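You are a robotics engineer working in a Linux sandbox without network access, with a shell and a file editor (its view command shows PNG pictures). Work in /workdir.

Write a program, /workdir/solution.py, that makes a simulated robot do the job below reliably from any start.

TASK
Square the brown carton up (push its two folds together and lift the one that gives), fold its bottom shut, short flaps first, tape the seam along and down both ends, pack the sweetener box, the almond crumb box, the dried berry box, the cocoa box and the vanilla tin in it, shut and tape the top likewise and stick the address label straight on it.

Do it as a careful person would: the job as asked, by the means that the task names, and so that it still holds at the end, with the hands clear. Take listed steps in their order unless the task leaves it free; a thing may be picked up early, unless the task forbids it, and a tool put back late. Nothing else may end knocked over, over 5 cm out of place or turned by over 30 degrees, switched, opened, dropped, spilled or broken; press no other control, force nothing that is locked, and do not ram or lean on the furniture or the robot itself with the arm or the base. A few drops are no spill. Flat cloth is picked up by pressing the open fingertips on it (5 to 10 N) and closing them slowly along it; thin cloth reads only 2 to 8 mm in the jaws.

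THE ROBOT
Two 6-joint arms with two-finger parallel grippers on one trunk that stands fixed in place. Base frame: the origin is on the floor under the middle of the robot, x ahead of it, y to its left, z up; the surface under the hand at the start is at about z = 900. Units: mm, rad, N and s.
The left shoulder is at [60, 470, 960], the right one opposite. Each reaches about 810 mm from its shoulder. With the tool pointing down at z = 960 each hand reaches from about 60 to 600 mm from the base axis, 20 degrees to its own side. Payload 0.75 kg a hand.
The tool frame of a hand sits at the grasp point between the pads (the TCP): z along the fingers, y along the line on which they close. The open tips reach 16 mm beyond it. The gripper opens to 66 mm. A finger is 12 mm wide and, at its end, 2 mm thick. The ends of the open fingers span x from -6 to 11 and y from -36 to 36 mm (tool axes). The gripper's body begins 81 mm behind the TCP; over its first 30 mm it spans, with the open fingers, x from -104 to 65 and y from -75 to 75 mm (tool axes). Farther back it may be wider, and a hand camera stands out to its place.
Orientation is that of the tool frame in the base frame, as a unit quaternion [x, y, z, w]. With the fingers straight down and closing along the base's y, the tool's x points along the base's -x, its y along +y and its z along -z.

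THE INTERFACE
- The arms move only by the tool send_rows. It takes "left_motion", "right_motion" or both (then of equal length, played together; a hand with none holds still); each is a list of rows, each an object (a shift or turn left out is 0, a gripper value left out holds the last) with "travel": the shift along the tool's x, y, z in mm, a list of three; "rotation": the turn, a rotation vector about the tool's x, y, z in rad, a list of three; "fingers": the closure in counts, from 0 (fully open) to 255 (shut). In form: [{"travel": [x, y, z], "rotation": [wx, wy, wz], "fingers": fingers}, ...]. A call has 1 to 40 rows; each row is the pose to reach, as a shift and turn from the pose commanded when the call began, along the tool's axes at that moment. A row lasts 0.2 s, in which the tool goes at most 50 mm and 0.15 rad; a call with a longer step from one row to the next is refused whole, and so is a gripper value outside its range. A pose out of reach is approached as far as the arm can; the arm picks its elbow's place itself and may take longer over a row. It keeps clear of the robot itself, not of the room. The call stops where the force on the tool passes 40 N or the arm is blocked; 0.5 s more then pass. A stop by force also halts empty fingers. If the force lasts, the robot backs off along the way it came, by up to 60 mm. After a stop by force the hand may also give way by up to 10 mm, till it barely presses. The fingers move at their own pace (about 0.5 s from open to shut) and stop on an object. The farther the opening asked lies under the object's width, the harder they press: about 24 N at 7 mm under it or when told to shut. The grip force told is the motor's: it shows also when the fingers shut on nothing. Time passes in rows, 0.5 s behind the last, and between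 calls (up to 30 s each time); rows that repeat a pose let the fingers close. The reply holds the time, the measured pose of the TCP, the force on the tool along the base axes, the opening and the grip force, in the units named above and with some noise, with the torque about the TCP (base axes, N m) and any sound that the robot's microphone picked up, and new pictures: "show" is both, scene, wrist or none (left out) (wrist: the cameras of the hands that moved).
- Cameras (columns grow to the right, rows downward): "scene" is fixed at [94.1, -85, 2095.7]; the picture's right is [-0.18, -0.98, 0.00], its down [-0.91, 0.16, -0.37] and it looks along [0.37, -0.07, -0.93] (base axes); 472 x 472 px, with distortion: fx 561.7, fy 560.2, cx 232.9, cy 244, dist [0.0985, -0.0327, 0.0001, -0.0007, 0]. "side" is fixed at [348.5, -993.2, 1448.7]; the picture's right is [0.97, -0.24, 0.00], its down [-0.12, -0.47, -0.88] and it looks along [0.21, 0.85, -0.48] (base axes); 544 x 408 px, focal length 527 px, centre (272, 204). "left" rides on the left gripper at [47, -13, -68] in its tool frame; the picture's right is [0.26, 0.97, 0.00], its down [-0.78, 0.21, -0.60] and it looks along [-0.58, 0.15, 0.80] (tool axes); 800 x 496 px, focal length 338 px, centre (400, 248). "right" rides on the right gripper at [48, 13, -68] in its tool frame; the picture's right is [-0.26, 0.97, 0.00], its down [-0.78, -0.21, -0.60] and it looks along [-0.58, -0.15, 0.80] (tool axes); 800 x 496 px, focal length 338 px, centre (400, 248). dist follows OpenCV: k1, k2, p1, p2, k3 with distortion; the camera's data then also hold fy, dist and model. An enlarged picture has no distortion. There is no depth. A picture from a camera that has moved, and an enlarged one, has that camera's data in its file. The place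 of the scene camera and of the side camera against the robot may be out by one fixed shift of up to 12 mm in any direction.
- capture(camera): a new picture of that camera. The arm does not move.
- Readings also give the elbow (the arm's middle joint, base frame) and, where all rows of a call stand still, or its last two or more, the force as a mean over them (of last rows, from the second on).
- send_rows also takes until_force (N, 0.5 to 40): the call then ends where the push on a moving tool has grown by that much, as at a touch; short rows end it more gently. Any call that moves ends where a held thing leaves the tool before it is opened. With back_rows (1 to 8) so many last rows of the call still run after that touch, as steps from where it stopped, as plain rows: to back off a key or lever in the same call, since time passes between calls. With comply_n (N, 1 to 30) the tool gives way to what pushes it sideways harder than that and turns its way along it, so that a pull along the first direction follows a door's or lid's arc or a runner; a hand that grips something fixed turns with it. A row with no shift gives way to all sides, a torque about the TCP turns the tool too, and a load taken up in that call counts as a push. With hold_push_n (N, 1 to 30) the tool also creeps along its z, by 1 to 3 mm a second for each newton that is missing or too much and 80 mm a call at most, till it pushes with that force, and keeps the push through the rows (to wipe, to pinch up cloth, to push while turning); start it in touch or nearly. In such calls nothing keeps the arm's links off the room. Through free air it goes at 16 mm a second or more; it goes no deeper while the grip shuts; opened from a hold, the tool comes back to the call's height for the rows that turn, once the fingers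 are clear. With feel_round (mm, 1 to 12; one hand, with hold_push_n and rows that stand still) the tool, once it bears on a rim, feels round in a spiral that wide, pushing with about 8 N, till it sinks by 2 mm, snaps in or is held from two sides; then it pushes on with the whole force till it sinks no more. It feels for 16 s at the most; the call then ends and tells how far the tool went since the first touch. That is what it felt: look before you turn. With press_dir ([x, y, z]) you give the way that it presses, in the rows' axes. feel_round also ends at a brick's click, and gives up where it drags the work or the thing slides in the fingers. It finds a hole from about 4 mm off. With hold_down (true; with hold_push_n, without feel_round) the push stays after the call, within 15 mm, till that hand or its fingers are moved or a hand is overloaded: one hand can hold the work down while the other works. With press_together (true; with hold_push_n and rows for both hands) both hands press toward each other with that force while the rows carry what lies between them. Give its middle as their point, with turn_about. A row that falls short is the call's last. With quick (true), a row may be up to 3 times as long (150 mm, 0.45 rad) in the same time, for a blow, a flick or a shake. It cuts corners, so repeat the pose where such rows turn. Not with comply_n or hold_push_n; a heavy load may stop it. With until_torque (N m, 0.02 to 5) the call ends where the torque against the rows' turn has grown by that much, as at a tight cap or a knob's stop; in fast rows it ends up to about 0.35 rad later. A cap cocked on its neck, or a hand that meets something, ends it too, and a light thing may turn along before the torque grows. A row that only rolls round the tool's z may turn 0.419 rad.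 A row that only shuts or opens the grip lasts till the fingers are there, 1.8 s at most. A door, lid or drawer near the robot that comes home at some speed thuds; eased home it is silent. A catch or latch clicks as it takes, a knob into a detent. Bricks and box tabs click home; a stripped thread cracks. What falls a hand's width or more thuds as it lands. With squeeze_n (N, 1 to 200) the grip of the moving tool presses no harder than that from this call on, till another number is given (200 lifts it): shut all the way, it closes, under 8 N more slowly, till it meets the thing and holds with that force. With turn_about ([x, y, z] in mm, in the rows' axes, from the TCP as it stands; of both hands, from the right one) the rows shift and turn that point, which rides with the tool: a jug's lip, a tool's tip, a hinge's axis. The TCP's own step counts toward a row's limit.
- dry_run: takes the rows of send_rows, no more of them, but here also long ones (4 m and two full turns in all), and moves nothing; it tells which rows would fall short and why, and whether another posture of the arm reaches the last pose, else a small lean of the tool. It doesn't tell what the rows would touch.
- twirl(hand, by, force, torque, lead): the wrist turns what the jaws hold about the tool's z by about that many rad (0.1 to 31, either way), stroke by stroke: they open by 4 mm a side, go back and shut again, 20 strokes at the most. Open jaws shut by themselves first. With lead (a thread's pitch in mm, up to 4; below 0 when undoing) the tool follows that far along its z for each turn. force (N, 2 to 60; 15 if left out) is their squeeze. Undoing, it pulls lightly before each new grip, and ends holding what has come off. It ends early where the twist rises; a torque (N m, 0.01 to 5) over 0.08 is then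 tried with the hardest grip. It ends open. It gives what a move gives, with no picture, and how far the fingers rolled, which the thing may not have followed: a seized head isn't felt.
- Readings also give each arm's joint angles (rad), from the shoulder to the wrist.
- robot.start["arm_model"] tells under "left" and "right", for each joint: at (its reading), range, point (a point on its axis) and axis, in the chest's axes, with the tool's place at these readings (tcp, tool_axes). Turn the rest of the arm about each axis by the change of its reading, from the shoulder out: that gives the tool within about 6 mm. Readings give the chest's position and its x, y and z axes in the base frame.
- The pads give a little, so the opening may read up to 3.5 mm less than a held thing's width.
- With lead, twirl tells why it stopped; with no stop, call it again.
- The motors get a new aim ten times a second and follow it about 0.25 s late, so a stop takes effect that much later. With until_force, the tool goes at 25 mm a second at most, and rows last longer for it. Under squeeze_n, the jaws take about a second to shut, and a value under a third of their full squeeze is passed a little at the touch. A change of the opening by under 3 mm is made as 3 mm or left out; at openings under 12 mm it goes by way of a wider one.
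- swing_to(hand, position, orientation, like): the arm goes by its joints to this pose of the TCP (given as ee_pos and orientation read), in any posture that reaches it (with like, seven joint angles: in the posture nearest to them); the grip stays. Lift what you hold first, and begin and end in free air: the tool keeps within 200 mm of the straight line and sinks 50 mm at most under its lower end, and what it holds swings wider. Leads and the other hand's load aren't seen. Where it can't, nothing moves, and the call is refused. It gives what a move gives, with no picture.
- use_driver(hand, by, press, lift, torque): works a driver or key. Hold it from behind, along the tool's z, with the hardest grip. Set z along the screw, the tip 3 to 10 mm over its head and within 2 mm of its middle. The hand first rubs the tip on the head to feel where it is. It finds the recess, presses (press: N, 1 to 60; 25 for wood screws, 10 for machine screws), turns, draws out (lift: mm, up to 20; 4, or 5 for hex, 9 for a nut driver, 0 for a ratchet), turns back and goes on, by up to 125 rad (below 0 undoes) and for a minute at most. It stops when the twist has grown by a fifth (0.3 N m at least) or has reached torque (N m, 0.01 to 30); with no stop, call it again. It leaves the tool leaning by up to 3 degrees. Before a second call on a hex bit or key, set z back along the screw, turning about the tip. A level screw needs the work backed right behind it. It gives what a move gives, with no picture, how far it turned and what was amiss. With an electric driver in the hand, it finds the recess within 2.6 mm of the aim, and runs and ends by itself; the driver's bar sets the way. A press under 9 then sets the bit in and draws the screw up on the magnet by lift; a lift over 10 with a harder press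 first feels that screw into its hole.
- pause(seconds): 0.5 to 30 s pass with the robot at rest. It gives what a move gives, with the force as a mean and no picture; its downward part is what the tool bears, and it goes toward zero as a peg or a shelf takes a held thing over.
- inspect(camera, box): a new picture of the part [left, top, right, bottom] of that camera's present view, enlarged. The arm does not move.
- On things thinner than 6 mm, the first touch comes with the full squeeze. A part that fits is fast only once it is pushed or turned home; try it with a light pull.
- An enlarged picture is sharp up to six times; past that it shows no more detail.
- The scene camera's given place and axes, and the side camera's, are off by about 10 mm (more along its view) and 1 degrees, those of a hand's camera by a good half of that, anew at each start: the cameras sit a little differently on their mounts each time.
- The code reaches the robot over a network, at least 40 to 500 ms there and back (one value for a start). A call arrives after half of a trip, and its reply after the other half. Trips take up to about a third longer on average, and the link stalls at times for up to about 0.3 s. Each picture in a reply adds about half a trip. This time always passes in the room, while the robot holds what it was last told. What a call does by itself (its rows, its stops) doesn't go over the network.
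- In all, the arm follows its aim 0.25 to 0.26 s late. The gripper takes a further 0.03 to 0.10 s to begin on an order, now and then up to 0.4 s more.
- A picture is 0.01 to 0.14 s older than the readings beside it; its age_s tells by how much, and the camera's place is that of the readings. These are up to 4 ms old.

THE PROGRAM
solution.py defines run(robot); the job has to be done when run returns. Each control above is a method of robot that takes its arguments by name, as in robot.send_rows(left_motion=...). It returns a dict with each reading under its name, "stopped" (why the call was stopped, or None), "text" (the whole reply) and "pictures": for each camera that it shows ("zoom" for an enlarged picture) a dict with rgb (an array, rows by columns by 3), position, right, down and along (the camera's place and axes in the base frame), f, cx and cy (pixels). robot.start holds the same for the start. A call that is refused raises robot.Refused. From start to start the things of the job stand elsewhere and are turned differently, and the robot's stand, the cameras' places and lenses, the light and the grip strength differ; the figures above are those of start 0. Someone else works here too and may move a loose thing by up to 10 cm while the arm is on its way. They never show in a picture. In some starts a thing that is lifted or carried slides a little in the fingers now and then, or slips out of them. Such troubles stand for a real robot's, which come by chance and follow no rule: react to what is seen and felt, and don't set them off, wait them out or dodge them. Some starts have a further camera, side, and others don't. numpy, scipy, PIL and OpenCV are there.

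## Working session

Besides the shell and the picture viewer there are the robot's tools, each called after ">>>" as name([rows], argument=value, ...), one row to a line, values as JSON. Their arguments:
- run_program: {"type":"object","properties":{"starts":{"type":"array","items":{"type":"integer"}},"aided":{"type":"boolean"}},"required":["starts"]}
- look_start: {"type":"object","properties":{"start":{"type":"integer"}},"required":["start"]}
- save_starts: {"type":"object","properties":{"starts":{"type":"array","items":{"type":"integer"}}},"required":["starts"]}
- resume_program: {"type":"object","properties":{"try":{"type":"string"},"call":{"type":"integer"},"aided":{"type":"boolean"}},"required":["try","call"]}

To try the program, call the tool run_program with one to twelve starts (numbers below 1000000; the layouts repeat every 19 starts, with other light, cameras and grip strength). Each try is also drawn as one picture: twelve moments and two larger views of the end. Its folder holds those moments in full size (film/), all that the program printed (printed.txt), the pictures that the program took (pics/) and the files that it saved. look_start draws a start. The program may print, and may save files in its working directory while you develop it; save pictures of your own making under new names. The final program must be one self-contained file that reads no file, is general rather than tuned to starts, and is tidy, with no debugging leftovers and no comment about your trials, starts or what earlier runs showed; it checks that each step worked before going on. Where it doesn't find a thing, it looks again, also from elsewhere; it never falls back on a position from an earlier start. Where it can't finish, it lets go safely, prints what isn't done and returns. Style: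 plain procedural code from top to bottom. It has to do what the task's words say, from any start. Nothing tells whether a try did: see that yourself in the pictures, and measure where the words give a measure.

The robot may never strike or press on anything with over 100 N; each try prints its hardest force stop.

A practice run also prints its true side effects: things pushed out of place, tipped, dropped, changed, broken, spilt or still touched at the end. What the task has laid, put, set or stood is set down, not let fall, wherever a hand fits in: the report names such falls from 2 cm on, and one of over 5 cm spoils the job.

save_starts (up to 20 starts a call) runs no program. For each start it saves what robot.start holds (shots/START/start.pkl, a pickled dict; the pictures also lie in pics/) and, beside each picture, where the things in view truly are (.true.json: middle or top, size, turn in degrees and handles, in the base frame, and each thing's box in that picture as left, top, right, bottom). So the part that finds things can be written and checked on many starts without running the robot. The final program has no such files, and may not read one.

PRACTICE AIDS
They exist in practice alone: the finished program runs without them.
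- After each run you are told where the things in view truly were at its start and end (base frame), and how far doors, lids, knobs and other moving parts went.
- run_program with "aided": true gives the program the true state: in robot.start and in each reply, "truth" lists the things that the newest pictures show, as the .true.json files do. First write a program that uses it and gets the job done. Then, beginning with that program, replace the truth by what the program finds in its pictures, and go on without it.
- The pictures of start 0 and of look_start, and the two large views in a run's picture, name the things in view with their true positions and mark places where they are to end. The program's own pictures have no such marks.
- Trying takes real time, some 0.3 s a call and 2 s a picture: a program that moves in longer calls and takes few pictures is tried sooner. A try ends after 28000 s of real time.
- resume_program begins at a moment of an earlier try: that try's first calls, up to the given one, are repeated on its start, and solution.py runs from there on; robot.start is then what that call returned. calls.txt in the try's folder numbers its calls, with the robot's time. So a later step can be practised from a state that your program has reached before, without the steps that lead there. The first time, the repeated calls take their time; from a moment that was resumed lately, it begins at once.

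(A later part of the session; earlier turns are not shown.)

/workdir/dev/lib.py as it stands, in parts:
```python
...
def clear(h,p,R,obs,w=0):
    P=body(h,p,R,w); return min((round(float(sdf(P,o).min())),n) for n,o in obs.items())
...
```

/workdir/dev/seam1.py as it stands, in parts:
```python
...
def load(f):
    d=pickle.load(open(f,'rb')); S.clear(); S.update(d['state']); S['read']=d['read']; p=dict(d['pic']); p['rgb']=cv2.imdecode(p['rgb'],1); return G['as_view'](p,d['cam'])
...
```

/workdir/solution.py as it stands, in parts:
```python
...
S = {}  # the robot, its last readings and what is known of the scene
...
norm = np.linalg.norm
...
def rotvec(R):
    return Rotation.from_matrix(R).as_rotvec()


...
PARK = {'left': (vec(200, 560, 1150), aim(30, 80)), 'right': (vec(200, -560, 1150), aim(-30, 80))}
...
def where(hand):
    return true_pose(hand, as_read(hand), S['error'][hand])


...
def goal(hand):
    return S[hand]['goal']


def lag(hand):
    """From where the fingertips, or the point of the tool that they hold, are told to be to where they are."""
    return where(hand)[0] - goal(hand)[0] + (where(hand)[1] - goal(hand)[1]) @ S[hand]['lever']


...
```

View /workdir/pics/m.png

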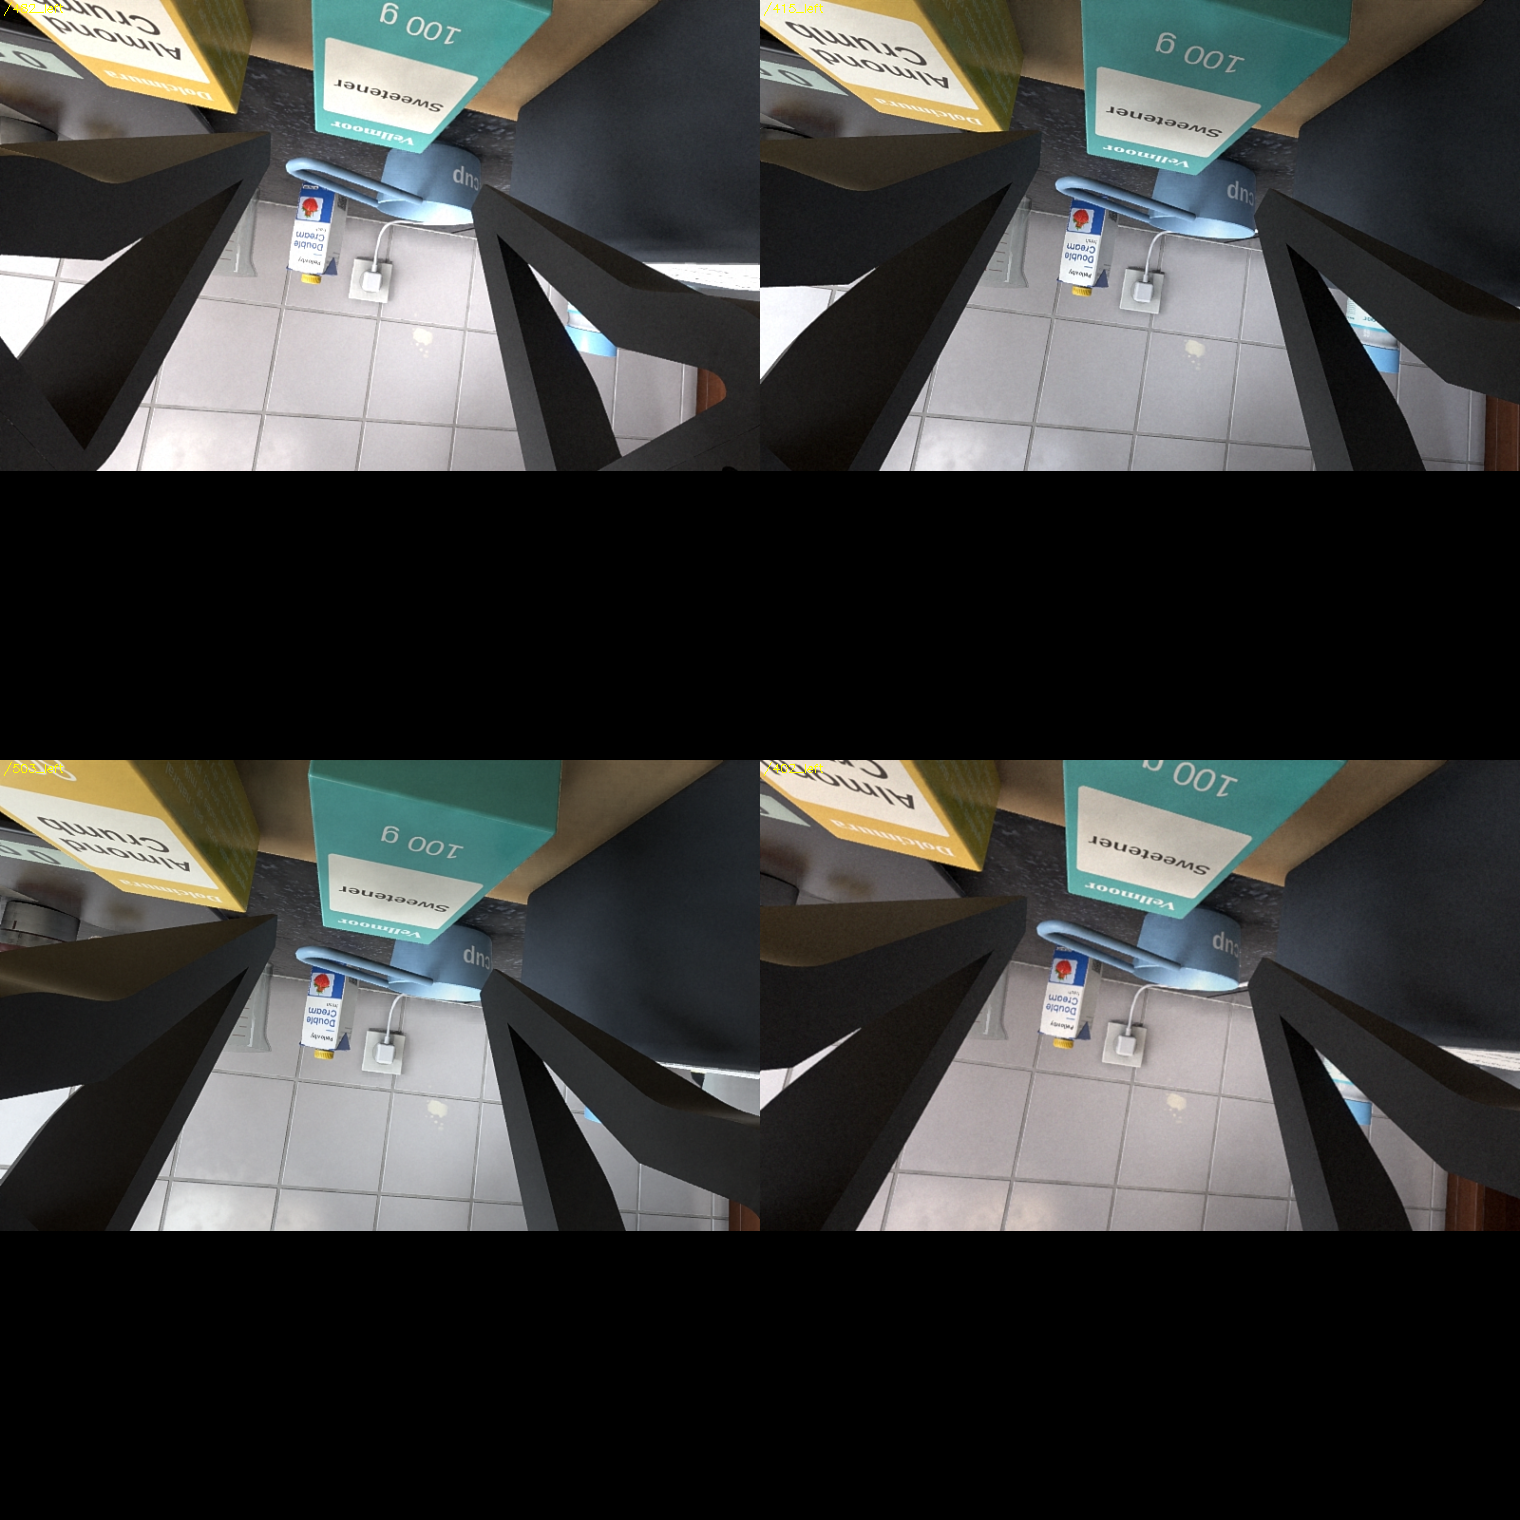

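```bash
cd /workdir && for f in runs/09[0-2]_start*/log.txt runs/08[5-9]_start*/log.txt; do if grep -q "left the tool" $f; then echo == $f; grep -B2 -A7 "left the tool" $f | grep -v "SEE\|  C\[" | cut -c1-190 | head -14; fi; done | head -150; grep -n "def rep" -A8 dev/devlib*.py | cut -c1-200; grep -n "def dev_note" -A16 dev/devlib*.py | cut -c1-200
```

```text
== runs/090_start38/log.txt
156 in l [ 396. -140. 1065.] lag [-0.5 -0.3  4. ] rot 0.3 F [  4 -10   8] w 0.0
    157 130 C[ 354 -244 1021] y-53 t90 Bb=-7 Bw=93 Fb=-2 Lb=95 Lw=87 Rb=114 Rw=87
  STOP 158 stopped in row 8 (right hand): the held thing left the tool; the commanded pose is now the measured one
160 squeezed r [ 492. -265. 1041.] lag [ 1.3 -0.7 11.7] rot 1.6 F [-3 -1 -1] w 20.1
    162 free C[ 356 -248 1021] y-52 t90 Bb=-7 Bw=90 Lb=89 Lw=90 Rb=89
    173 130 C[ 356 -245 1022] y-52 t90 Bb=-7 Bw=92 Lb=115 Lw=88 Rb=89
175 squeezed r [ 373. -110. 1042.] lag [-1.   5.3 13.3] rot 2.4 F [1 5 5] w 20.4
--
    186 130 C[ 354 -240 1022] y-51 t90 Bb=-7 Bw=93 Lb=121 Lw=87 Rb=89
  STOP 187 stopped in row 8 (right hand): the held thing left the tool; the commanded pose is now the measured one
189 squeezed r [ 372. -103. 1036.] lag [0.2 4.  6.5] rot 1.2 F [1 4 7] w 21.7
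    191 free C[ 354 -234 1021] y-48 t90 Bb=-7 Bw=93 Lb=90 Lw=87 Rb=88 Rw=87
    200 130 C[ 353 -233 1022] y-48 t90 Bb=-7 Bw=93 Lb=121 Lw=87 Rb=88
202 squeezed r [ 362.  -96. 1037.] lag [-1.   3.9  7.8] rot 1.2 F [4 5 3] w 20.0
== runs/090_start39/log.txt
142 in l [ 361. -166. 1062.] lag [1.8 1.  0.6] rot 0.2 F [  5 -14   6] w 0.0
    143 130 C[ 317 -269 1021] y-51 t90 Bb=-6 Bw=93 Fb=-2 Lb=95 Lw=87 Rb=120 Rw=87
  STOP 144 stopped in row 8 (right hand): the held thing left the tool; the commanded pose is now the measured one
146 squeezed r [ 461. -292. 1035.] lag [ 2.7 -3.4  5.7] rot 1.3 F [3 0 2] w 20.3
    148 free C[ 320 -276 1021] y-50 t90 Bb=-6 Bw=92 Fb=-2 Lb=75 Lw=88 Rb=90 Rw=88
    159 130 C[ 318 -271 1023] y-51 t90 Bb=-6 Bt=2 Bw=92 Lb=113 Lw=88 Rb=90
161 squeezed r [ 337. -141. 1039.] lag [ 2.6  1.2 10. ] rot 1.6 F [1 3 4] w 21.8
== runs/090_start40/log.txt
149 in l [ 352. -178. 1077.] lag [-0.6  1.5 16.2] rot 1.9 F [-1  0  8] w 0.0
    150 130 C[ 319 -288 1021] y-47 t90 Bb=-8 Bw=93 Lb=96 Lw=87 Rb=117 Rw=87
  STOP 151 stopped in row 8 (right hand): the held thing left the tool; the commanded pose is now the measured one
153 squeezed r [ 459. -298. 1039.] lag [-0.2 -3.2 10.3] rot 1.3 F [-4 -3 -2] w 19.7
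    155 free C[ 321 -294 1021] y-47 t90 Bb=-8 Bw=89 Lb=81 Lw=91 Rb=90
    166 130 C[ 316 -290 1024] y-47 t89 Bb=-8 Bw=91 Lb=112 Lw=89 Rb=90
  STOP 167 stopped in row 8 (right hand): the held thing left the tool; the commanded pose is now the measured one
169 squeezed r [ 328. -155. 1038.] lag [-1.   4.5  9.2] rot 1.7 F [-1  1  6] w 19.4
    171 free C[ 317 -282 1021] y-44 t90 Bb=-8 Bw=93 Lb=90 Lw=87 Rb=89 Rw=87
CKPT short 173 t 398.0 cpu 23 00:25:31
    broken r in carton [-41.4  73.4 219.5] lag [ 4.1 -1.8  0. ] F [-13  -2  -3]
== runs/090_start41/log.txt
178 in l [ 408. -129. 1060.] lag [-1.4 -1.6 -1.1] rot 0.6 F [  7 -14   6] w 0.0
    179 130 C[ 369 -230 1021] y-51 t90 Bb=-10 Bw=92 Lb=95 Lw=88 Rb=122 Rw=88
  STOP 180 stopped in row 8 (right hand): the held thing left the tool; the commanded pose is now the measured one
182 squeezed r [ 511. -248. 1038.] lag [ 1.2 -0.3  8.9] rot 0.5 F [8 2 2] w 21.8
    184 free C[ 376 -238 1021] y-50 t90 Bb=-10 Bw=90 Lb=76 Lw=90 Rb=88 Rw=90
    195 130 C[ 375 -235 1023] y-50 t90 Bb=-10 Bw=91 Lb=115 Lw=89 Rb=88
  STOP 196 stopped in row 8 (right hand): the held thing left the tool; the commanded pose is now the measured one
198 squeezed r [ 387.  -97. 1038.] lag [-2.   6.1  8.4] rot 1.9 F [0 4 7] w 19.8
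    200 free C[ 369 -226 1021] y-48 t90 Bb=-10 Bw=92 Lb=90 Lw=88 Rb=87 Rw=88
CKPT short 202 t 437.9 cpu 24 00:26:39
    broken r in carton [-43.3  61.5 222.1] lag [4.  0.8 2.6] F [-15  -1  -5]
== runs/090_start42/log.txt
158 in l [ 397. -137. 1058.] lag [-1.4  0.1 -3. ] rot 0.8 F [  5 -12   6] w 0.0
    159 130 C[ 355 -236 1021] y-53 t90 Bb=-7 Bw=93 Lb=102 Lw=87 Rb=116 Rw=87
  STOP 160 stopped in row 8 (right hand): the held thing left the tool; the commanded pose is now the measured one
162 squeezed r [ 493. -262. 1040.] lag [ 0.9  0.9 11.2] rot 1.5 F [ 0 -1  1] w 19.6
    164 free C[ 356 -239 1021] y-53 t90 Bb=-7 Bw=90 Lb=95 Lw=90 Rb=84
    175 130 C[ 357 -236 1022] y-53 t90 Bb=-7 Bt=2 Bw=91 Lb=115 Lw=89 Rb=84
  STOP 176 stopped in row 8 (right hand): the held thing left the tool; the commanded pose is now the measured one
178 squeezed r [ 377. -105. 1039.] lag [-0.2  3.9 10. ] rot 1.7 F [0 2 7] w 19.8
    180 free C[ 360 -232 1021] y-49 t90 Bb=-7 Bw=92 Lb=89 Lw=88 Rb=84 Rw=88
CKPT short 182 t 393.6 cpu 23 00:26:20
    broken r in carton [-42.8  57.  223.1] lag [3.9 2.4 3.6] F [-13   0  -4]
== runs/090_start43/log.txt
154 in l [ 360. -171. 1069.] lag [-1.7 -0.2  7.9] rot 0.8 F [ 3 -8  7] w 0.0
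    155 130 C[ 320 -277 1021] y-54 t90 Bb=-7 Bw=93 Fb=-2 Lb=95 Lw=87 Rb=114 Rw=87
  STOP 156 stopped in row 8 (right hand): the held thing left the tool; the commanded pose is now the measured one
158 squeezed r [ 457. -301. 1037.] lag [ 2.7 -3.7  7.5] rot 1.5 F [ 3 -2  2] w 19.6
    160 free C[ 319 -275 1021] y-54 t90 Bb=-7 Bw=92 Lb=87 Lw=88 Rb=91
    171 130 C[ 320 -272 1022] y-54 t90 Bb=-7 Bt=2 Bw=93 Lb=115 Lw=87 Rb=91
  STOP 172 stopped in row 8 (right hand): the held thing left the tool; the commanded pose is now the measured one
174 squeezed r [ 340. -140. 1036.] lag [-0.7  2.7  7.2] rot 1.2 F [-2  0  4] w 19.9
    176 free C[ 313 -265 1021] y-54 t90 Bb=-7 Bw=93 Lb=93 Lw=87 Rb=91 Rw=87
CKPT short 178 t 383.2 cpu 23 00:25:26
    broken r in carton [-37.6  61.6 221.6] lag [4.  3.1 2.1] F [-11  -1  -4]
--
395 pick sweetener box r [ 421. -166.  923.] lag [-0.1  0.8 -0.3] rot 0.3 F [4 4 6] w 47.9
     sweetener box [421.0, -168.0, 918.0] -150.0 0
== runs/090_start44/log.txt
161 in l [ 361. -115. 1063.] lag [2.4 0.8 1.9] rot 0.4 F [0 1 3] w 0.0
    162 130 C[ 322 -222 1021] y-50 t90 Bb=-7 Bw=93 Fb=-2 Lb=100 Lw=87 Rb=116 Rw=87
  STOP 163 stopped in row 8 (right hand): the held thing left the tool; the commanded pose is now the measured one
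165 squeezed r [ 463. -234. 1037.] lag [ 1.3 -0.7  8.3] rot 1.3 F [-2 -1  0] w 20.4
    167 free C[ 319 -219 1021] y-50 t90 Bb=-7 Bw=93 Lb=88 Lw=87 Rb=85
    177 130 C[ 320 -216 1022] y-50 t90 Bb=-7 Bt=2 Bw=93 Lb=116 Lw=87 Rb=85
179 squeezed r [ 335.  -82. 1041.] lag [-2.1  6.  11.4] rot 1.9 F [3 7 7] w 21.8
--
715 pick vanilla tin l [399. 178. 941.] lag [-0.4 -0.6  0.2] rot 0.4 F [0 0 3] w 41.7
     vanilla tin [399.0, 179.0, 934.0] -90.0 0
  STOP 716 stopped in row 6 (left hand): the held thing left the tool; the commanded pose is now the measured one
    lifted vanilla tin [376.0, 176.0, 934.0] -95.0 0
   relay vanilla tin left (0, 63, 0, 0) [341.4  40.  900. ] 45
   ahead [5.9 0.  0. ] 0.78 0.67
== runs/090_start45/log.txt
182 in l [ 352. -180. 1073.] lag [-1.2  0.2 11.5] rot 2.1 F [ 1 -1  7] w 0.0
    183 130 C[ 320 -287 1021] y-49 t90 Bb=-7 Bw=93 Fb=-2 Lb=89 Lw=87 Rb=119 Rw=87
  STOP 184 stopped in row 8 (right hand): the held thing left the tool; the commanded pose is now the measured one
186 squeezed r [ 458. -302. 1038.] lag [ 0.6 -3.6  8.6] rot 1.4 F [-2 -2  0] w 22.2
    188 free C[ 323 -292 1021] y-49 t90 Bb=-7 Bw=89 Lb=93 Lw=91 Rb=85
    199 130 C[ 320 -287 1023] y-49 t90 Bb=-7 Bw=90 Lb=112 Lw=90 Rb=85
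201 squeezed r [ 331. -152. 1041.] lag [-1.1  6.  12. ] rot 2.3 F [0 4 7] w 21.9
== runs/090_start46/log.txt
    185 130 C[ 316 -301 1023] y-50 t90 Bb=-5 Bw=89 Lb=117 Lw=91 Rb=90
  STOP 186 stopped in row 8 (right hand): the held thing left the tool; the commanded pose is now the measured one
188 squeezed r [ 330. -169. 1037.] lag [0.8 0.9 7.7] rot 1.0 F [-4 -2 -3] w 20.5
    190 free C[ 312 -291 1021] y-49 t90 Bb=-5 Bw=92 Lb=90 Lw=88 Rb=89 Rw=88
CKPT short 192 t 474.9 cpu 24 00:27:50
    broken r in carton [-41.9  62.3 220.7] lag [3.9 1.7 1.2] F [-12   0  -3]
== runs/090_start48/log.txt
145 in l [ 358. -112. 1064.] lag [1.7 1.1 2.9] rot 0.5 F [ 0 -2  6] w 0.0
    146 130 C[ 328 -221 1021] y-45 t90 Bb=-6 Bw=93 Fb=-2 Lb=93 Lw=87 Rb=118 Rw=87
  STOP 147 stopped in row 8 (right hand): the held thing left the tool; the commanded pose is now the measured one
149 squeezed r [ 467. -226. 1037.] lag [ 1.  -0.6  7.7] rot 1.3 F [ 1 -1  1] w 21.3
    151 free C[ 327 -221 1021] y-45 t90 Bb=-6 Bw=93 Lb=86 Lw=87 Rb=95 Rw=87
    162 130 C[ 326 -220 1024] y-46 t90 Bb=-6 Bw=93 Lb=114 Lw=87 Rb=84
  STOP 163 stopped in row 8 (right hand): the held thing left the tool; the commanded pose is now the measured one
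165 squeezed r [ 333.  -89. 1038.] lag [1.9 2.3 9. ] rot 1.6 F [0 2 7] w 19.4
    167 free C[ 325 -220 1021] y-45 t90 Bb=-6 Bw=93 Lb=87 Lw=87 Rb=84 Rw=87
CKPT short 169 t 421.1 cpu 23 00:26:12
    broken r in carton [-52.7  63.4 221.3] lag [3.5 4.  1.8] F [-15   0  -5]
== runs/090_start51/log.txt
159 in l [ 364. -172. 1060.] lag [-1.3  0.3 -1.2] rot 0.7 F [  6 -17   8] w 0.0
    160 130 C[ 319 -278 1021] y-54 t90 Bb=-7 Bw=93 Fb=-2 Lb=103 Lw=87 Rb=114 Rw=87
  STOP 161 stopped in row 8 (right hand): the held thing left the tool; the commanded pose is now the measured one
163 squeezed r [ 460. -301. 1037.] lag [ 2.1 -2.7  7.7] rot 1.4 F [1 0 0] w 19.5
    165 free C[ 319 -279 1021] y-54 t90 Bb=-7 Bw=92 Fb=-2 Lb=85 Lw=88 Rb=91
    176 130 C[ 317 -275 1023] y-54 t90 Bb=-7 Bw=93 Lb=116 Lw=87 Rb=91
178 squeezed r [ 345. -138. 1041.] lag [-1.3  5.8 12.2] rot 2.5 F [1 6 6] w 22.2
== runs/091_start38/log.txt
158 in l [ 400. -153. 1072.] lag [ 1.6  0.3 10.5] rot 1.1 F [  5 -11  11] w 0.0
    159 130 C[ 358 -257 1021] y-54 t90 Bb=-7 Bw=93 Fb=-2 Lb=90 Lw=87 Rb=121 Rw=87
  STOP 160 stopped in row 8 (right hand): the held thing left the tool; the commanded pose is now the measured one
162 squeezed r [ 496. -279. 1035.] lag [ 2.2 -1.2  6.4] rot 1.3 F [2 0 1] w 19.9
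    164 free C[ 359 -260 1021] y-53 t90 Bb=-7 Bw=89 Lb=92 Lw=91 Rb=90
    175 130 C[ 360 -259 1022] y-53 t90 Bb=-7 Bw=90 Lb=116 Lw=90 Rb=90
  STOP 176 stopped in row 8 (right hand): the held thing left the tool; the commanded pose is now the measured one
178 squeezed r [ 378. -121. 1040.] lag [-1.1  5.6 10.9] rot 1.7 F [-1  2  6] w 19.6
    180 free C[ 357 -250 1021] y-50 t90 Bb=-7 Bw=92 Lb=89 Lw=88 Rb=90 Rw=88
    189 130 C[ 356 -248 1022] y-50 t90 Bb=-7 Bw=92 Lb=121 Lw=88 Rb=90
191 squeezed r [ 370. -112. 1038.] lag [-0.2  4.6  9. ] rot 1.9 F [2 6 4] w 21.4
--
    202 130 C[ 351 -240 1022] y-51 t90 Bb=-7 Bw=93 Lb=118 Lw=87 Rb=90
  STOP 203 stopped in row 8 (right hand): the held thing left the tool; the commanded pose is now the measured one
== runs/091_start39/log.txt
139 in l [ 356. -170. 1058.] lag [-1.3 -0.4 -3.5] rot 0.6 F [  5 -17   6] w 0.0
    140 130 C[ 316 -272 1021] y-51 t90 Bb=-5 Bw=93 Lb=103 Lw=87 Rb=117 Rw=87
  STOP 141 stopped in row 8 (right hand): the held thing left the tool; the commanded pose is now the measured one
143 squeezed r [ 455. -289. 1038.] lag [-0.   2.   9.1] rot 1.1 F [-6 -1 -3] w 21.8
    145 free C[ 319 -275 1021] y-50 t90 Bb=-5 Bw=91 Lb=85 Lw=89 Rb=85
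    156 130 C[ 318 -271 1023] y-50 t90 Bb=-5 Bw=91 Lb=117 Lw=89 Rb=85
  STOP 157 stopped in row 8 (right hand): the held thing left the tool; the commanded pose is now the measured one
159 squeezed r [ 332. -137. 1038.] lag [0.2 4.5 8.8] rot 2.0 F [0 4 7] w 20.3
    161 free C[ 310 -263 1021] y-52 t90 Bb=-6 Bw=93 Lb=94 Lw=87 Rb=85 Rw=87
CKPT short 163 t 399.7 cpu 22 02:11:15
dev/devlib.py:18:def rep(h,tag=''):
dev/devlib.py-19-    e=np.degrees(rotvec(where(h)[1]@goal(h)[1].T))
dev/devlib.py-20-    print(S['calls'],tag,h[0],where(h)[0].round(),'lag',lag(h),'rot %.1f'%norm(e),'F',vec(S['read'][h+'_wrist_force']).astype(int),'w',width(h))
dev/devlib.py-21-def cart(tag=''):
dev/devlib.py-22-    o=['']
dev/devlib.py-23-    for n,t in S.get('now',{}).items():
dev/devlib.py-24-        if n=='brown carton': o[0]=f"C{vec(t['centre']).astype(int)} y{t['yaw']:.0f} t{t['tilt']}"
dev/devlib.py-25-        elif n.startswith('brown carton') and 'now' in t and abs(t['now'])>=1.5:
dev/devlib.py-26-            w=n.split(); o.append(w[2][0].upper()+w[3][0]+f"={t['now']:.0f}")
--
dev/devlib2.py:32:def rep(h,tag=''):
dev/devlib2.py-33-    e=np.degrees(rotvec(where(h)[1]@goal(h)[1].T))
dev/devlib2.py-34-    print(S['calls'],tag,h[0],where(h)[0].round(),'lag',lag(h),'rot %.1f'%norm(e),'F',vec(S['read'][h+'_wrist_force']).astype(int),'w',width(h))
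dev/devlib2.py-35-@safe
dev/devlib2.py-36-def cart(tag=''):
dev/devlib2.py-37-    o=['']
dev/devlib2.py-38-    for n,t in S.get('now',{}).items():
dev/devlib2.py-39-        if n=='brown carton': o[0]=f"C{vec(t['centre']).astype(int)} y{t['yaw']:.0f} t{t['tilt']}"
dev/devlib2.py-40-        elif n.startswith('brown carton') and 'now' in t and abs(t['now'])>=1.5:
dev/devlib.py:5:def dev_note(r):
dev/devlib.py-6-    S['now']={t['name']:t for t in r.get('truth',[])} if 'truth' in r else S.get('now',{})
dev/devlib.py-7-    S.setdefault('truth',{}).update(S['now'])
dev/devlib.py-8-    if r.get('stopped'): print('  STOP',S['calls'],r['stopped'])
dev/devlib.py-9-    if r.get('heard'): print('  HEARD',S['calls'],r['heard'])
dev/devlib.py-10-    if 'short' in r.get('text','').split('truth')[0]: print('  SHORT',S['calls'],[l for l in r['text'].split('\n') if 'short' in l][:2])
dev/devlib.py-11-def dev_reach(h,p,R,q,q0):
dev/devlib.py-12-    global Q_LOW,Q_HIGH
dev/devlib.py-13-    a,b=Q_LOW,Q_HIGH; Q_LOW,Q_HIGH=a-9,b+9; print('  REACH',h,p,R[:,2]*100,round(stretch(h,p,R)),'from',q0,'to',inverse(h,p,within_reach(h,p,R))); Q_LOW,Q_HIGH=a,b
dev/devlib.py-14-def dev_path(paths): pass
dev/devlib.py-15-def ckpt(name):
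dev/devlib.py-16-    st={k:v for k,v in S.items() if k not in('robot','read')}
dev/devlib.py-17-    pickle.dump(st,open(f'ck_{name}.pkl','wb')); print('CKPT',name,S['calls'],'t',S['read'].get('t'))
dev/devlib.py-18-def rep(h,tag=''):
dev/devlib.py-19-    e=np.degrees(rotvec(where(h)[1]@goal(h)[1].T))
dev/devlib.py-20-    print(S['calls'],tag,h[0],where(h)[0].round(),'lag',lag(h),'rot %.1f'%norm(e),'F',vec(S['read'][h+'_wrist_force']).astype(int),'w',width(h))
dev/devlib.py-21-def cart(tag=''):
--
dev/devlib2.py:15:def dev_note(r):
dev/devlib2.py-16-    if r.get('t',0)>2380 and not S.get('dry'): raise OutOfTime
dev/devlib2.py-17-    S['now']={t['name']:t for t in r.get('truth',[])} if 'truth' in r else S.get('now',{})
dev/devlib2.py-18-    S.setdefault('truth',{}).update(S['now'])
dev/devlib2.py-19-    if r.get('stopped'): print('  STOP',S['calls'],r['stopped'])
dev/devlib2.py-20-    if r.get('heard'): print('  HEARD',S['calls'],r['heard'])
dev/devlib2.py-21-    if 'short' in r.get('text','').split('truth')[0]: print('  SHORT',S['calls'],[l for l in r['text'].split('\n') if 'short' in l][:2])
dev/devlib2.py-22-def dev_reach(h,p,R,q,q0):
dev/devlib2.py-23-    global Q_LOW,Q_HIGH
dev/devlib2.py-24-    a,b=Q_LOW,Q_HIGH; Q_LOW,Q_HIGH=a-9,b+9; print('  REACH',h,p,R[:,2]*100,round(stretch(h,p,R)),'from',q0,'to',inverse(h,p,within_reach(h,p,R))); Q_LOW,Q_HIGH=a,b
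dev/devlib2.py-25-def dev_path(paths): pass
dev/devlib2.py-26-def dev_state(): return {k:v for k,v in S.items() if k not in('robot','carton view','read')}
dev/devlib2.py-27-def ckpt(name):
dev/devlib2.py-28-    pickle.dump(dev_state(),open(f'ck_{name}.pkl','wb')); print('CKPT',name,S['calls'],'t',S['read'].get('t'),'cpu %.0f'%time.process_time(),time.strftime('%H:%M:%S'))
dev/devlib2.py-29-def dev_save(pic,cam):
dev/devlib2.py-30-    p=dict(pic); p['rgb']=cv2.imencode('.png',p['rgb'])[1]; who=[f.name for f in traceback.extract_stack()[:-2] if f.name not in('find','other_views','<genexpr>')][-1]
dev/devlib2.py-31-    pickle.dump(dict(pic=p,cam=cam,state=dev_state(),read={k:v for k,v in S['read'].items() if k[:4] in('left','righ')}),open(f"v_{S['calls']:04d}_{who}.pkl",'wb'))
```

```bash
cd /workdir && python3 - <<'E'
import glob,re,pickle,numpy as np,sys
for f in sorted(glob.glob('runs/09[0-2]_start*/log.txt')):
    L=open(f).read().split('\n')
    for i,l in enumerate(L):
        if 'STOP' in l and not any('squeezed' in m for m in L[i:i+3]):
            print('==',f,l[:80])
            for m in [m for m in L[i+1:i+60] if 'lag' in m][:3]: print('     ',m[:130])
E
cat > /tmp/pk.py <<'E'
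import glob,pickle,sys,numpy as np
sys.path.insert(0,'/workdir')
import solution as s
from solution import *
for d in sorted(glob.glob('runs/09[12]_start*')):
    rows={'left':[],'right':[]}
    for f in sorted(glob.glob(d+'/v_*.pkl'))[::2]:
        try: v=pickle.load(open(f,'rb'))
        except Exception as e: continue
        S.clear(); S.update(v['state']); S['read']=v['read']
        for h in rows:
            if norm(goal(h)[0]-PARK[h][0])<1:
                rows[h].append((*lag(h),np.degrees(norm(rotvec(where(h)[1]@goal(h)[1].T)))))
    if rows['left']:
        print(d[5:],*[ '%s n%d med %s max %.1f rot med %.1f max %.1f'%(h[0],len(r),np.median(r,0)[:3].round(0),norm(np.array(r)[:,:3],axis=1).max(),np.median(r,0)[3],np.array(r)[:,3].max()) for h,r in rows.items()])
E
timeout 100 python3 /tmp/pk.py
```

```text
== runs/090_start38/log.txt   STOP 609 stopped in row 8 (right hand): the held thing left the tool; the comm
      626 pick almond crumb box r [ 437. -113.  923.] lag [ 2.4 -0.9  0.2] rot 0.5 F [-3 -4  1] w 47.4
      632 over r [ 435. -237.  981.] lag [-1.  -0.2  0.4] rot 0.3 F [-4 -1  0] w 47.4
      636 in 1.8 r [ 439. -235.  937.] lag [3.2 2.4 7.8] rot 0.8 F [ 0 -1  8] w 47.4
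== runs/090_start38/log.txt   STOP 783 stopped in row 6 (right hand): the held thing left the tool; the comm
      803 bent r [ 413. -111. 1038.] lag [-1.3 -0.3  9. ] rot 1.0 F [1 2 2] w 2.5
      817 bent r [ 494. -216. 1037.] lag [-2.2  1.3  8.2] rot 1.1 F [-2 -2  0] w 2.6
      830 in l [ 425. -118.  990.] lag [ 1.6  1.8 -1.1] rot 0.4 F [ 2 -3  6] w 0.0
== runs/090_start38/log.txt   STOP 902 stopped in row 5 (right hand): the held thing left the tool; the comm
      903 lifted r [ 491. -586. 1080.] lag [ 1.4 -4.2 24. ] rot 3.1 F [ 0  0 -4] w 0.0
      914 gun r [ 485. -588.  914.] lag [-0.1 -0.3 -0.6] rot 0.7 F [0 2 0] w 21.8
      915 lifted r [ 486. -587. 1066.] lag [0.  0.  2.5] rot 0.5 F [ 1  0 -9] w 21.7
== runs/090_start43/log.txt   STOP 396 stopped in row 5 (right hand): the held thing left the tool; the comm
      413 pick sweetener box r [ 416. -165.  922.] lag [-1.1 -0.5 -0.9] rot 0.1 F [7 9 0] w 47.6
      420 over r [ 420. -400.  980.] lag [ 0.8  0.7 -1.1] rot 0.4 F [3 1 0] w 47.2
      423 in 2.6 r [ 421. -398.  937.] lag [2.3 2.9 4.6] rot 1.1 F [0 0 6] w 47.6
== runs/090_start44/log.txt   STOP 716 stopped in row 6 (left hand): the held thing left the tool; the comma
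      729 pick vanilla tin l [376. 175. 941.] lag [ 0.3 -0.2 -0.1] rot 0.2 F [-1  0  2] w 41.4
      751 pick vanilla tin r [344.  37. 967.] lag [ 1.  -0.5  0. ] rot 0.3 F [ -7 -15  -3] w 65.5
      767 pick vanilla tin r [343.  37. 926.] lag [-0.  -1.1 -1.3] rot 0.1 F [ 7 12  0] w 41.4
== runs/090_start44/log.txt   STOP 896 stopped in row 5 (right hand): the held thing left the tool; the comm
      897 lifted r [ 459. -468. 1078.] lag [ 2.7  4.1 17.4] rot 2.3 F [ 1  0 -5] w 0.0
      910 gun r [ 451. -475.  915.] lag [-0.4 -0.6 -0.2] rot 0.7 F [-1  0  2] w 22.1
      912 lifted r [ 453. -475. 1074.] lag [ 0.9 -0.4 14.1] rot 1.8 F [ 0  0 -5] w 0.0
== runs/090_start44/log.txt   STOP 911 stopped in row 5 (right hand): the held thing left the tool; the comm
      912 lifted r [ 453. -475. 1074.] lag [ 0.9 -0.4 14.1] rot 1.8 F [ 0  0 -5] w 0.0
      926 gun r [ 444. -475.  913.] lag [ 0.2 -0.9 -1.9] rot 0.1 F [1 0 1] w 22.4
      927 lifted r [ 443. -476. 1066.] lag [-0.2 -1.9  2.1] rot 0.6 F [  1   0 -10] w 21.8
== runs/092_start49/log.txt   STOP 735 stopped in row 6 (right hand): the held thing left the tool; the comm
      736 lifted r [ 426. -580. 1077.] lag [ 1.1 -1.8 19.5] rot 2.3 F [ 0 -1 -4] w 0.0
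      749 gun r [ 412. -589.  915.] lag [-0.   1.3 -0.2] rot 0.5 F [2 0 1] w 22.4
      750 lifted r [ 412. -588. 1066.] lag [0.1 2.7 2.5] rot 0.7 F [  0   0 -10] w 21.7
== runs/092_start52/log.txt   STOP 362 stopped in row 6 (left hand): the held thing left the tool; the comma
      379 pick sweetener box l [555. 115. 938.] lag [ 0.1 -2.8  1.2] rot 0.6 F [-2  0  0] w 47.4
      405 pick sweetener box r [358. -63. 922.] lag [-0.1 -0.5 -0.7] rot 0.2 F [3 8 6] w 47.5
      411 over r [ 436. -273.  981.] lag [-0.6 -0.4  0.3] rot 0.5 F [ 4  4 -1] w 47.5
== runs/092_start53/log.txt   STOP 226 stopped in row 1 (left hand): the force on the tool passed its limit 
         227 [-120, 123, 44, [5, 0], 0, [0, 0, 0], [1, -2, -4]] lag [ 0.  3. -2.] true [  -4. -120.  131.] yaw -1 lean 44 moved [1. 9.] 
         228 [-120, 126, 44, [5, 0], 0, [0, 4, 0], [1, -2, -4]] lag [-1.  1. -3.] true [   2. -119.  134.] yaw -1 lean 44 moved [0. 9.] 
         229 [-120, 138, 44, [5, 0], 0, [0, 7, 0], [1, -2, -4]] lag [-4.  2.  1.] true [  -1. -117.  147.] yaw -1 lean 42 moved [0. 9.] 
== runs/092_start56/log.txt   STOP 577 stopped in row 9 (left hand): the held thing left the tool; the comma
      594 pick vanilla tin l [412.  73. 938.] lag [-0.   2.2 -3. ] rot 0.9 F [2 0 1] w 38.9
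      621 pick vanilla tin r [320. -38. 937.] lag [-0.7  2.8  9.8] rot 1.4 F [ 0  0 12] w 0.0
      635 pick vanilla tin r [319. -21. 928.] lag [-2.5 -1.5  1.1] rot 0.5 F [-2 -4  0] w 34.9
== runs/092_start56/log.txt   STOP 651 stopped in row 1 (right hand): the held thing left the tool; the comm
      652 pick vanilla tin r [318. -11. 939.] lag [-1.4  6.9 12.2] rot 2.1 F [2 6 5] w 0.0
      666 pick vanilla tin r [322. -23. 926.] lag [-0.7  0.  -1.2] rot 0.3 F [-2 -4  3] w 36.6
      684 pick vanilla tin r [314. -20. 924.] lag [-0.  -3.5 -2.8] rot 1.0 F [-2 -3  0] w 38.4
== runs/092_start56/log.txt   STOP 667 stopped in row 3 (right hand): the held thing left the tool; the comm
      684 pick vanilla tin r [314. -20. 924.] lag [-0.  -3.5 -2.8] rot 1.0 F [-2 -3  0] w 38.4
      690 over r [ 375. -256.  983.] lag [ 0.5  0.2 -0.7] rot 0.3 F [4 0 1] w 38.4
      696 in -9.1 r [ 376. -255.  929.] lag [1.1 2.  4.9] rot 0.7 F [ 6  1 11] w 38.4
091_start38 l n19 med [-2. -2. -0.] max 6.0 rot med 0.5 max 2.8 r n18 med [-1.  0. -0.] max 5.6 rot med 0.6 max 2.0
091_start39 l n17 med [-1. -3. -0.] max 6.1 rot med 0.4 max 1.8 r n15 med [-1.  1. -0.] max 3.4 rot med 0.4 max 1.7
091_start40 l n18 med [-1. -1. -0.] max 11.5 rot med 0.4 max 3.7 r n17 med [-1. -1. -0.] max 9.6 rot med 0.5 max 4.1
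091_start45 l n24 med [-2.  2. -2.] max 7.2 rot med 0.9 max 2.1 r n22 med [-2.  1.  2.] max 8.3 rot med 0.5 max 2.7
092_start47 l n51 med [-1. -0.  3.] max 5.9 rot med 0.8 max 1.3 r n44 med [-2.  0.  0.] max 6.3 rot med 1.0 max 1.4
092_start49 l n50 med [-1. -1.  2.] max 5.4 rot med 0.8 max 1.4 r n48 med [-2. -1. -0.] max 8.3 rot med 1.4 max 2.4
092_start52 l n48 med [-3.  1. -3.] max 8.9 rot med 2.1 max 2.8 r n48 med [-1.  0.  2.] max 5.9 rot med 0.9 max 1.7
092_start53 l n48 med [-2.  2. -3.] max 7.9 rot med 1.5 max 1.8 r n43 med [-4.  0.  2.] max 12.4 rot med 1.6 max 3.1
092_start54 l n54 med [ 0. -1.  2.] max 10.3 rot med 0.7 max 1.8 r n52 med [-2. -0. -0.] max 4.4 rot med 1.3 max 1.6
092_start55 l n23 med [-2.  0. -1.] max 9.8 rot med 1.3 max 3.5 r n22 med [-2.  0.  0.] max 3.0 rot med 0.6 max 1.6
092_start56 l n55 med [-1.  1. -1.] max 10.8 rot med 1.5 max 4.0 r n54 med [-1. -1. -1.] max 5.6 rot med 1.7 max 2.0
092_start58 l n46 med [-1. -2. -1.] max 6.2 rot med 0.3 max 1.7 r n42 med [-1.  1. -0.] max 5.1 rot med 0.4 max 1.4
092_start60 l n50 med [-1. -2.  3.] max 8.3 rot med 0.8 max 2.5 r n48 med [-2. -1. -0.] max 5.6 rot med 1.3 max 1.7
092_start62 l n45 med [-1. -0.  2.] max 8.1 rot med 0.9 max 2.0 r n45 med [-1. -1. -0.] max 4.9 rot med 1.5 max 1.9
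092_start64 l n49 med [-1. -1.  2.] max 5.4 rot med 0.8 max 1.6 r n45 med [-2.  0.  1.] max 8.1 rot med 1.2 max 2.5
092_start65 l n45 med [-2. -1.  1.] max 5.4 rot med 0.5 max 2.1 r n41 med [-2.  0. -0.] max 7.7 rot med 0.3 max 2.4
```

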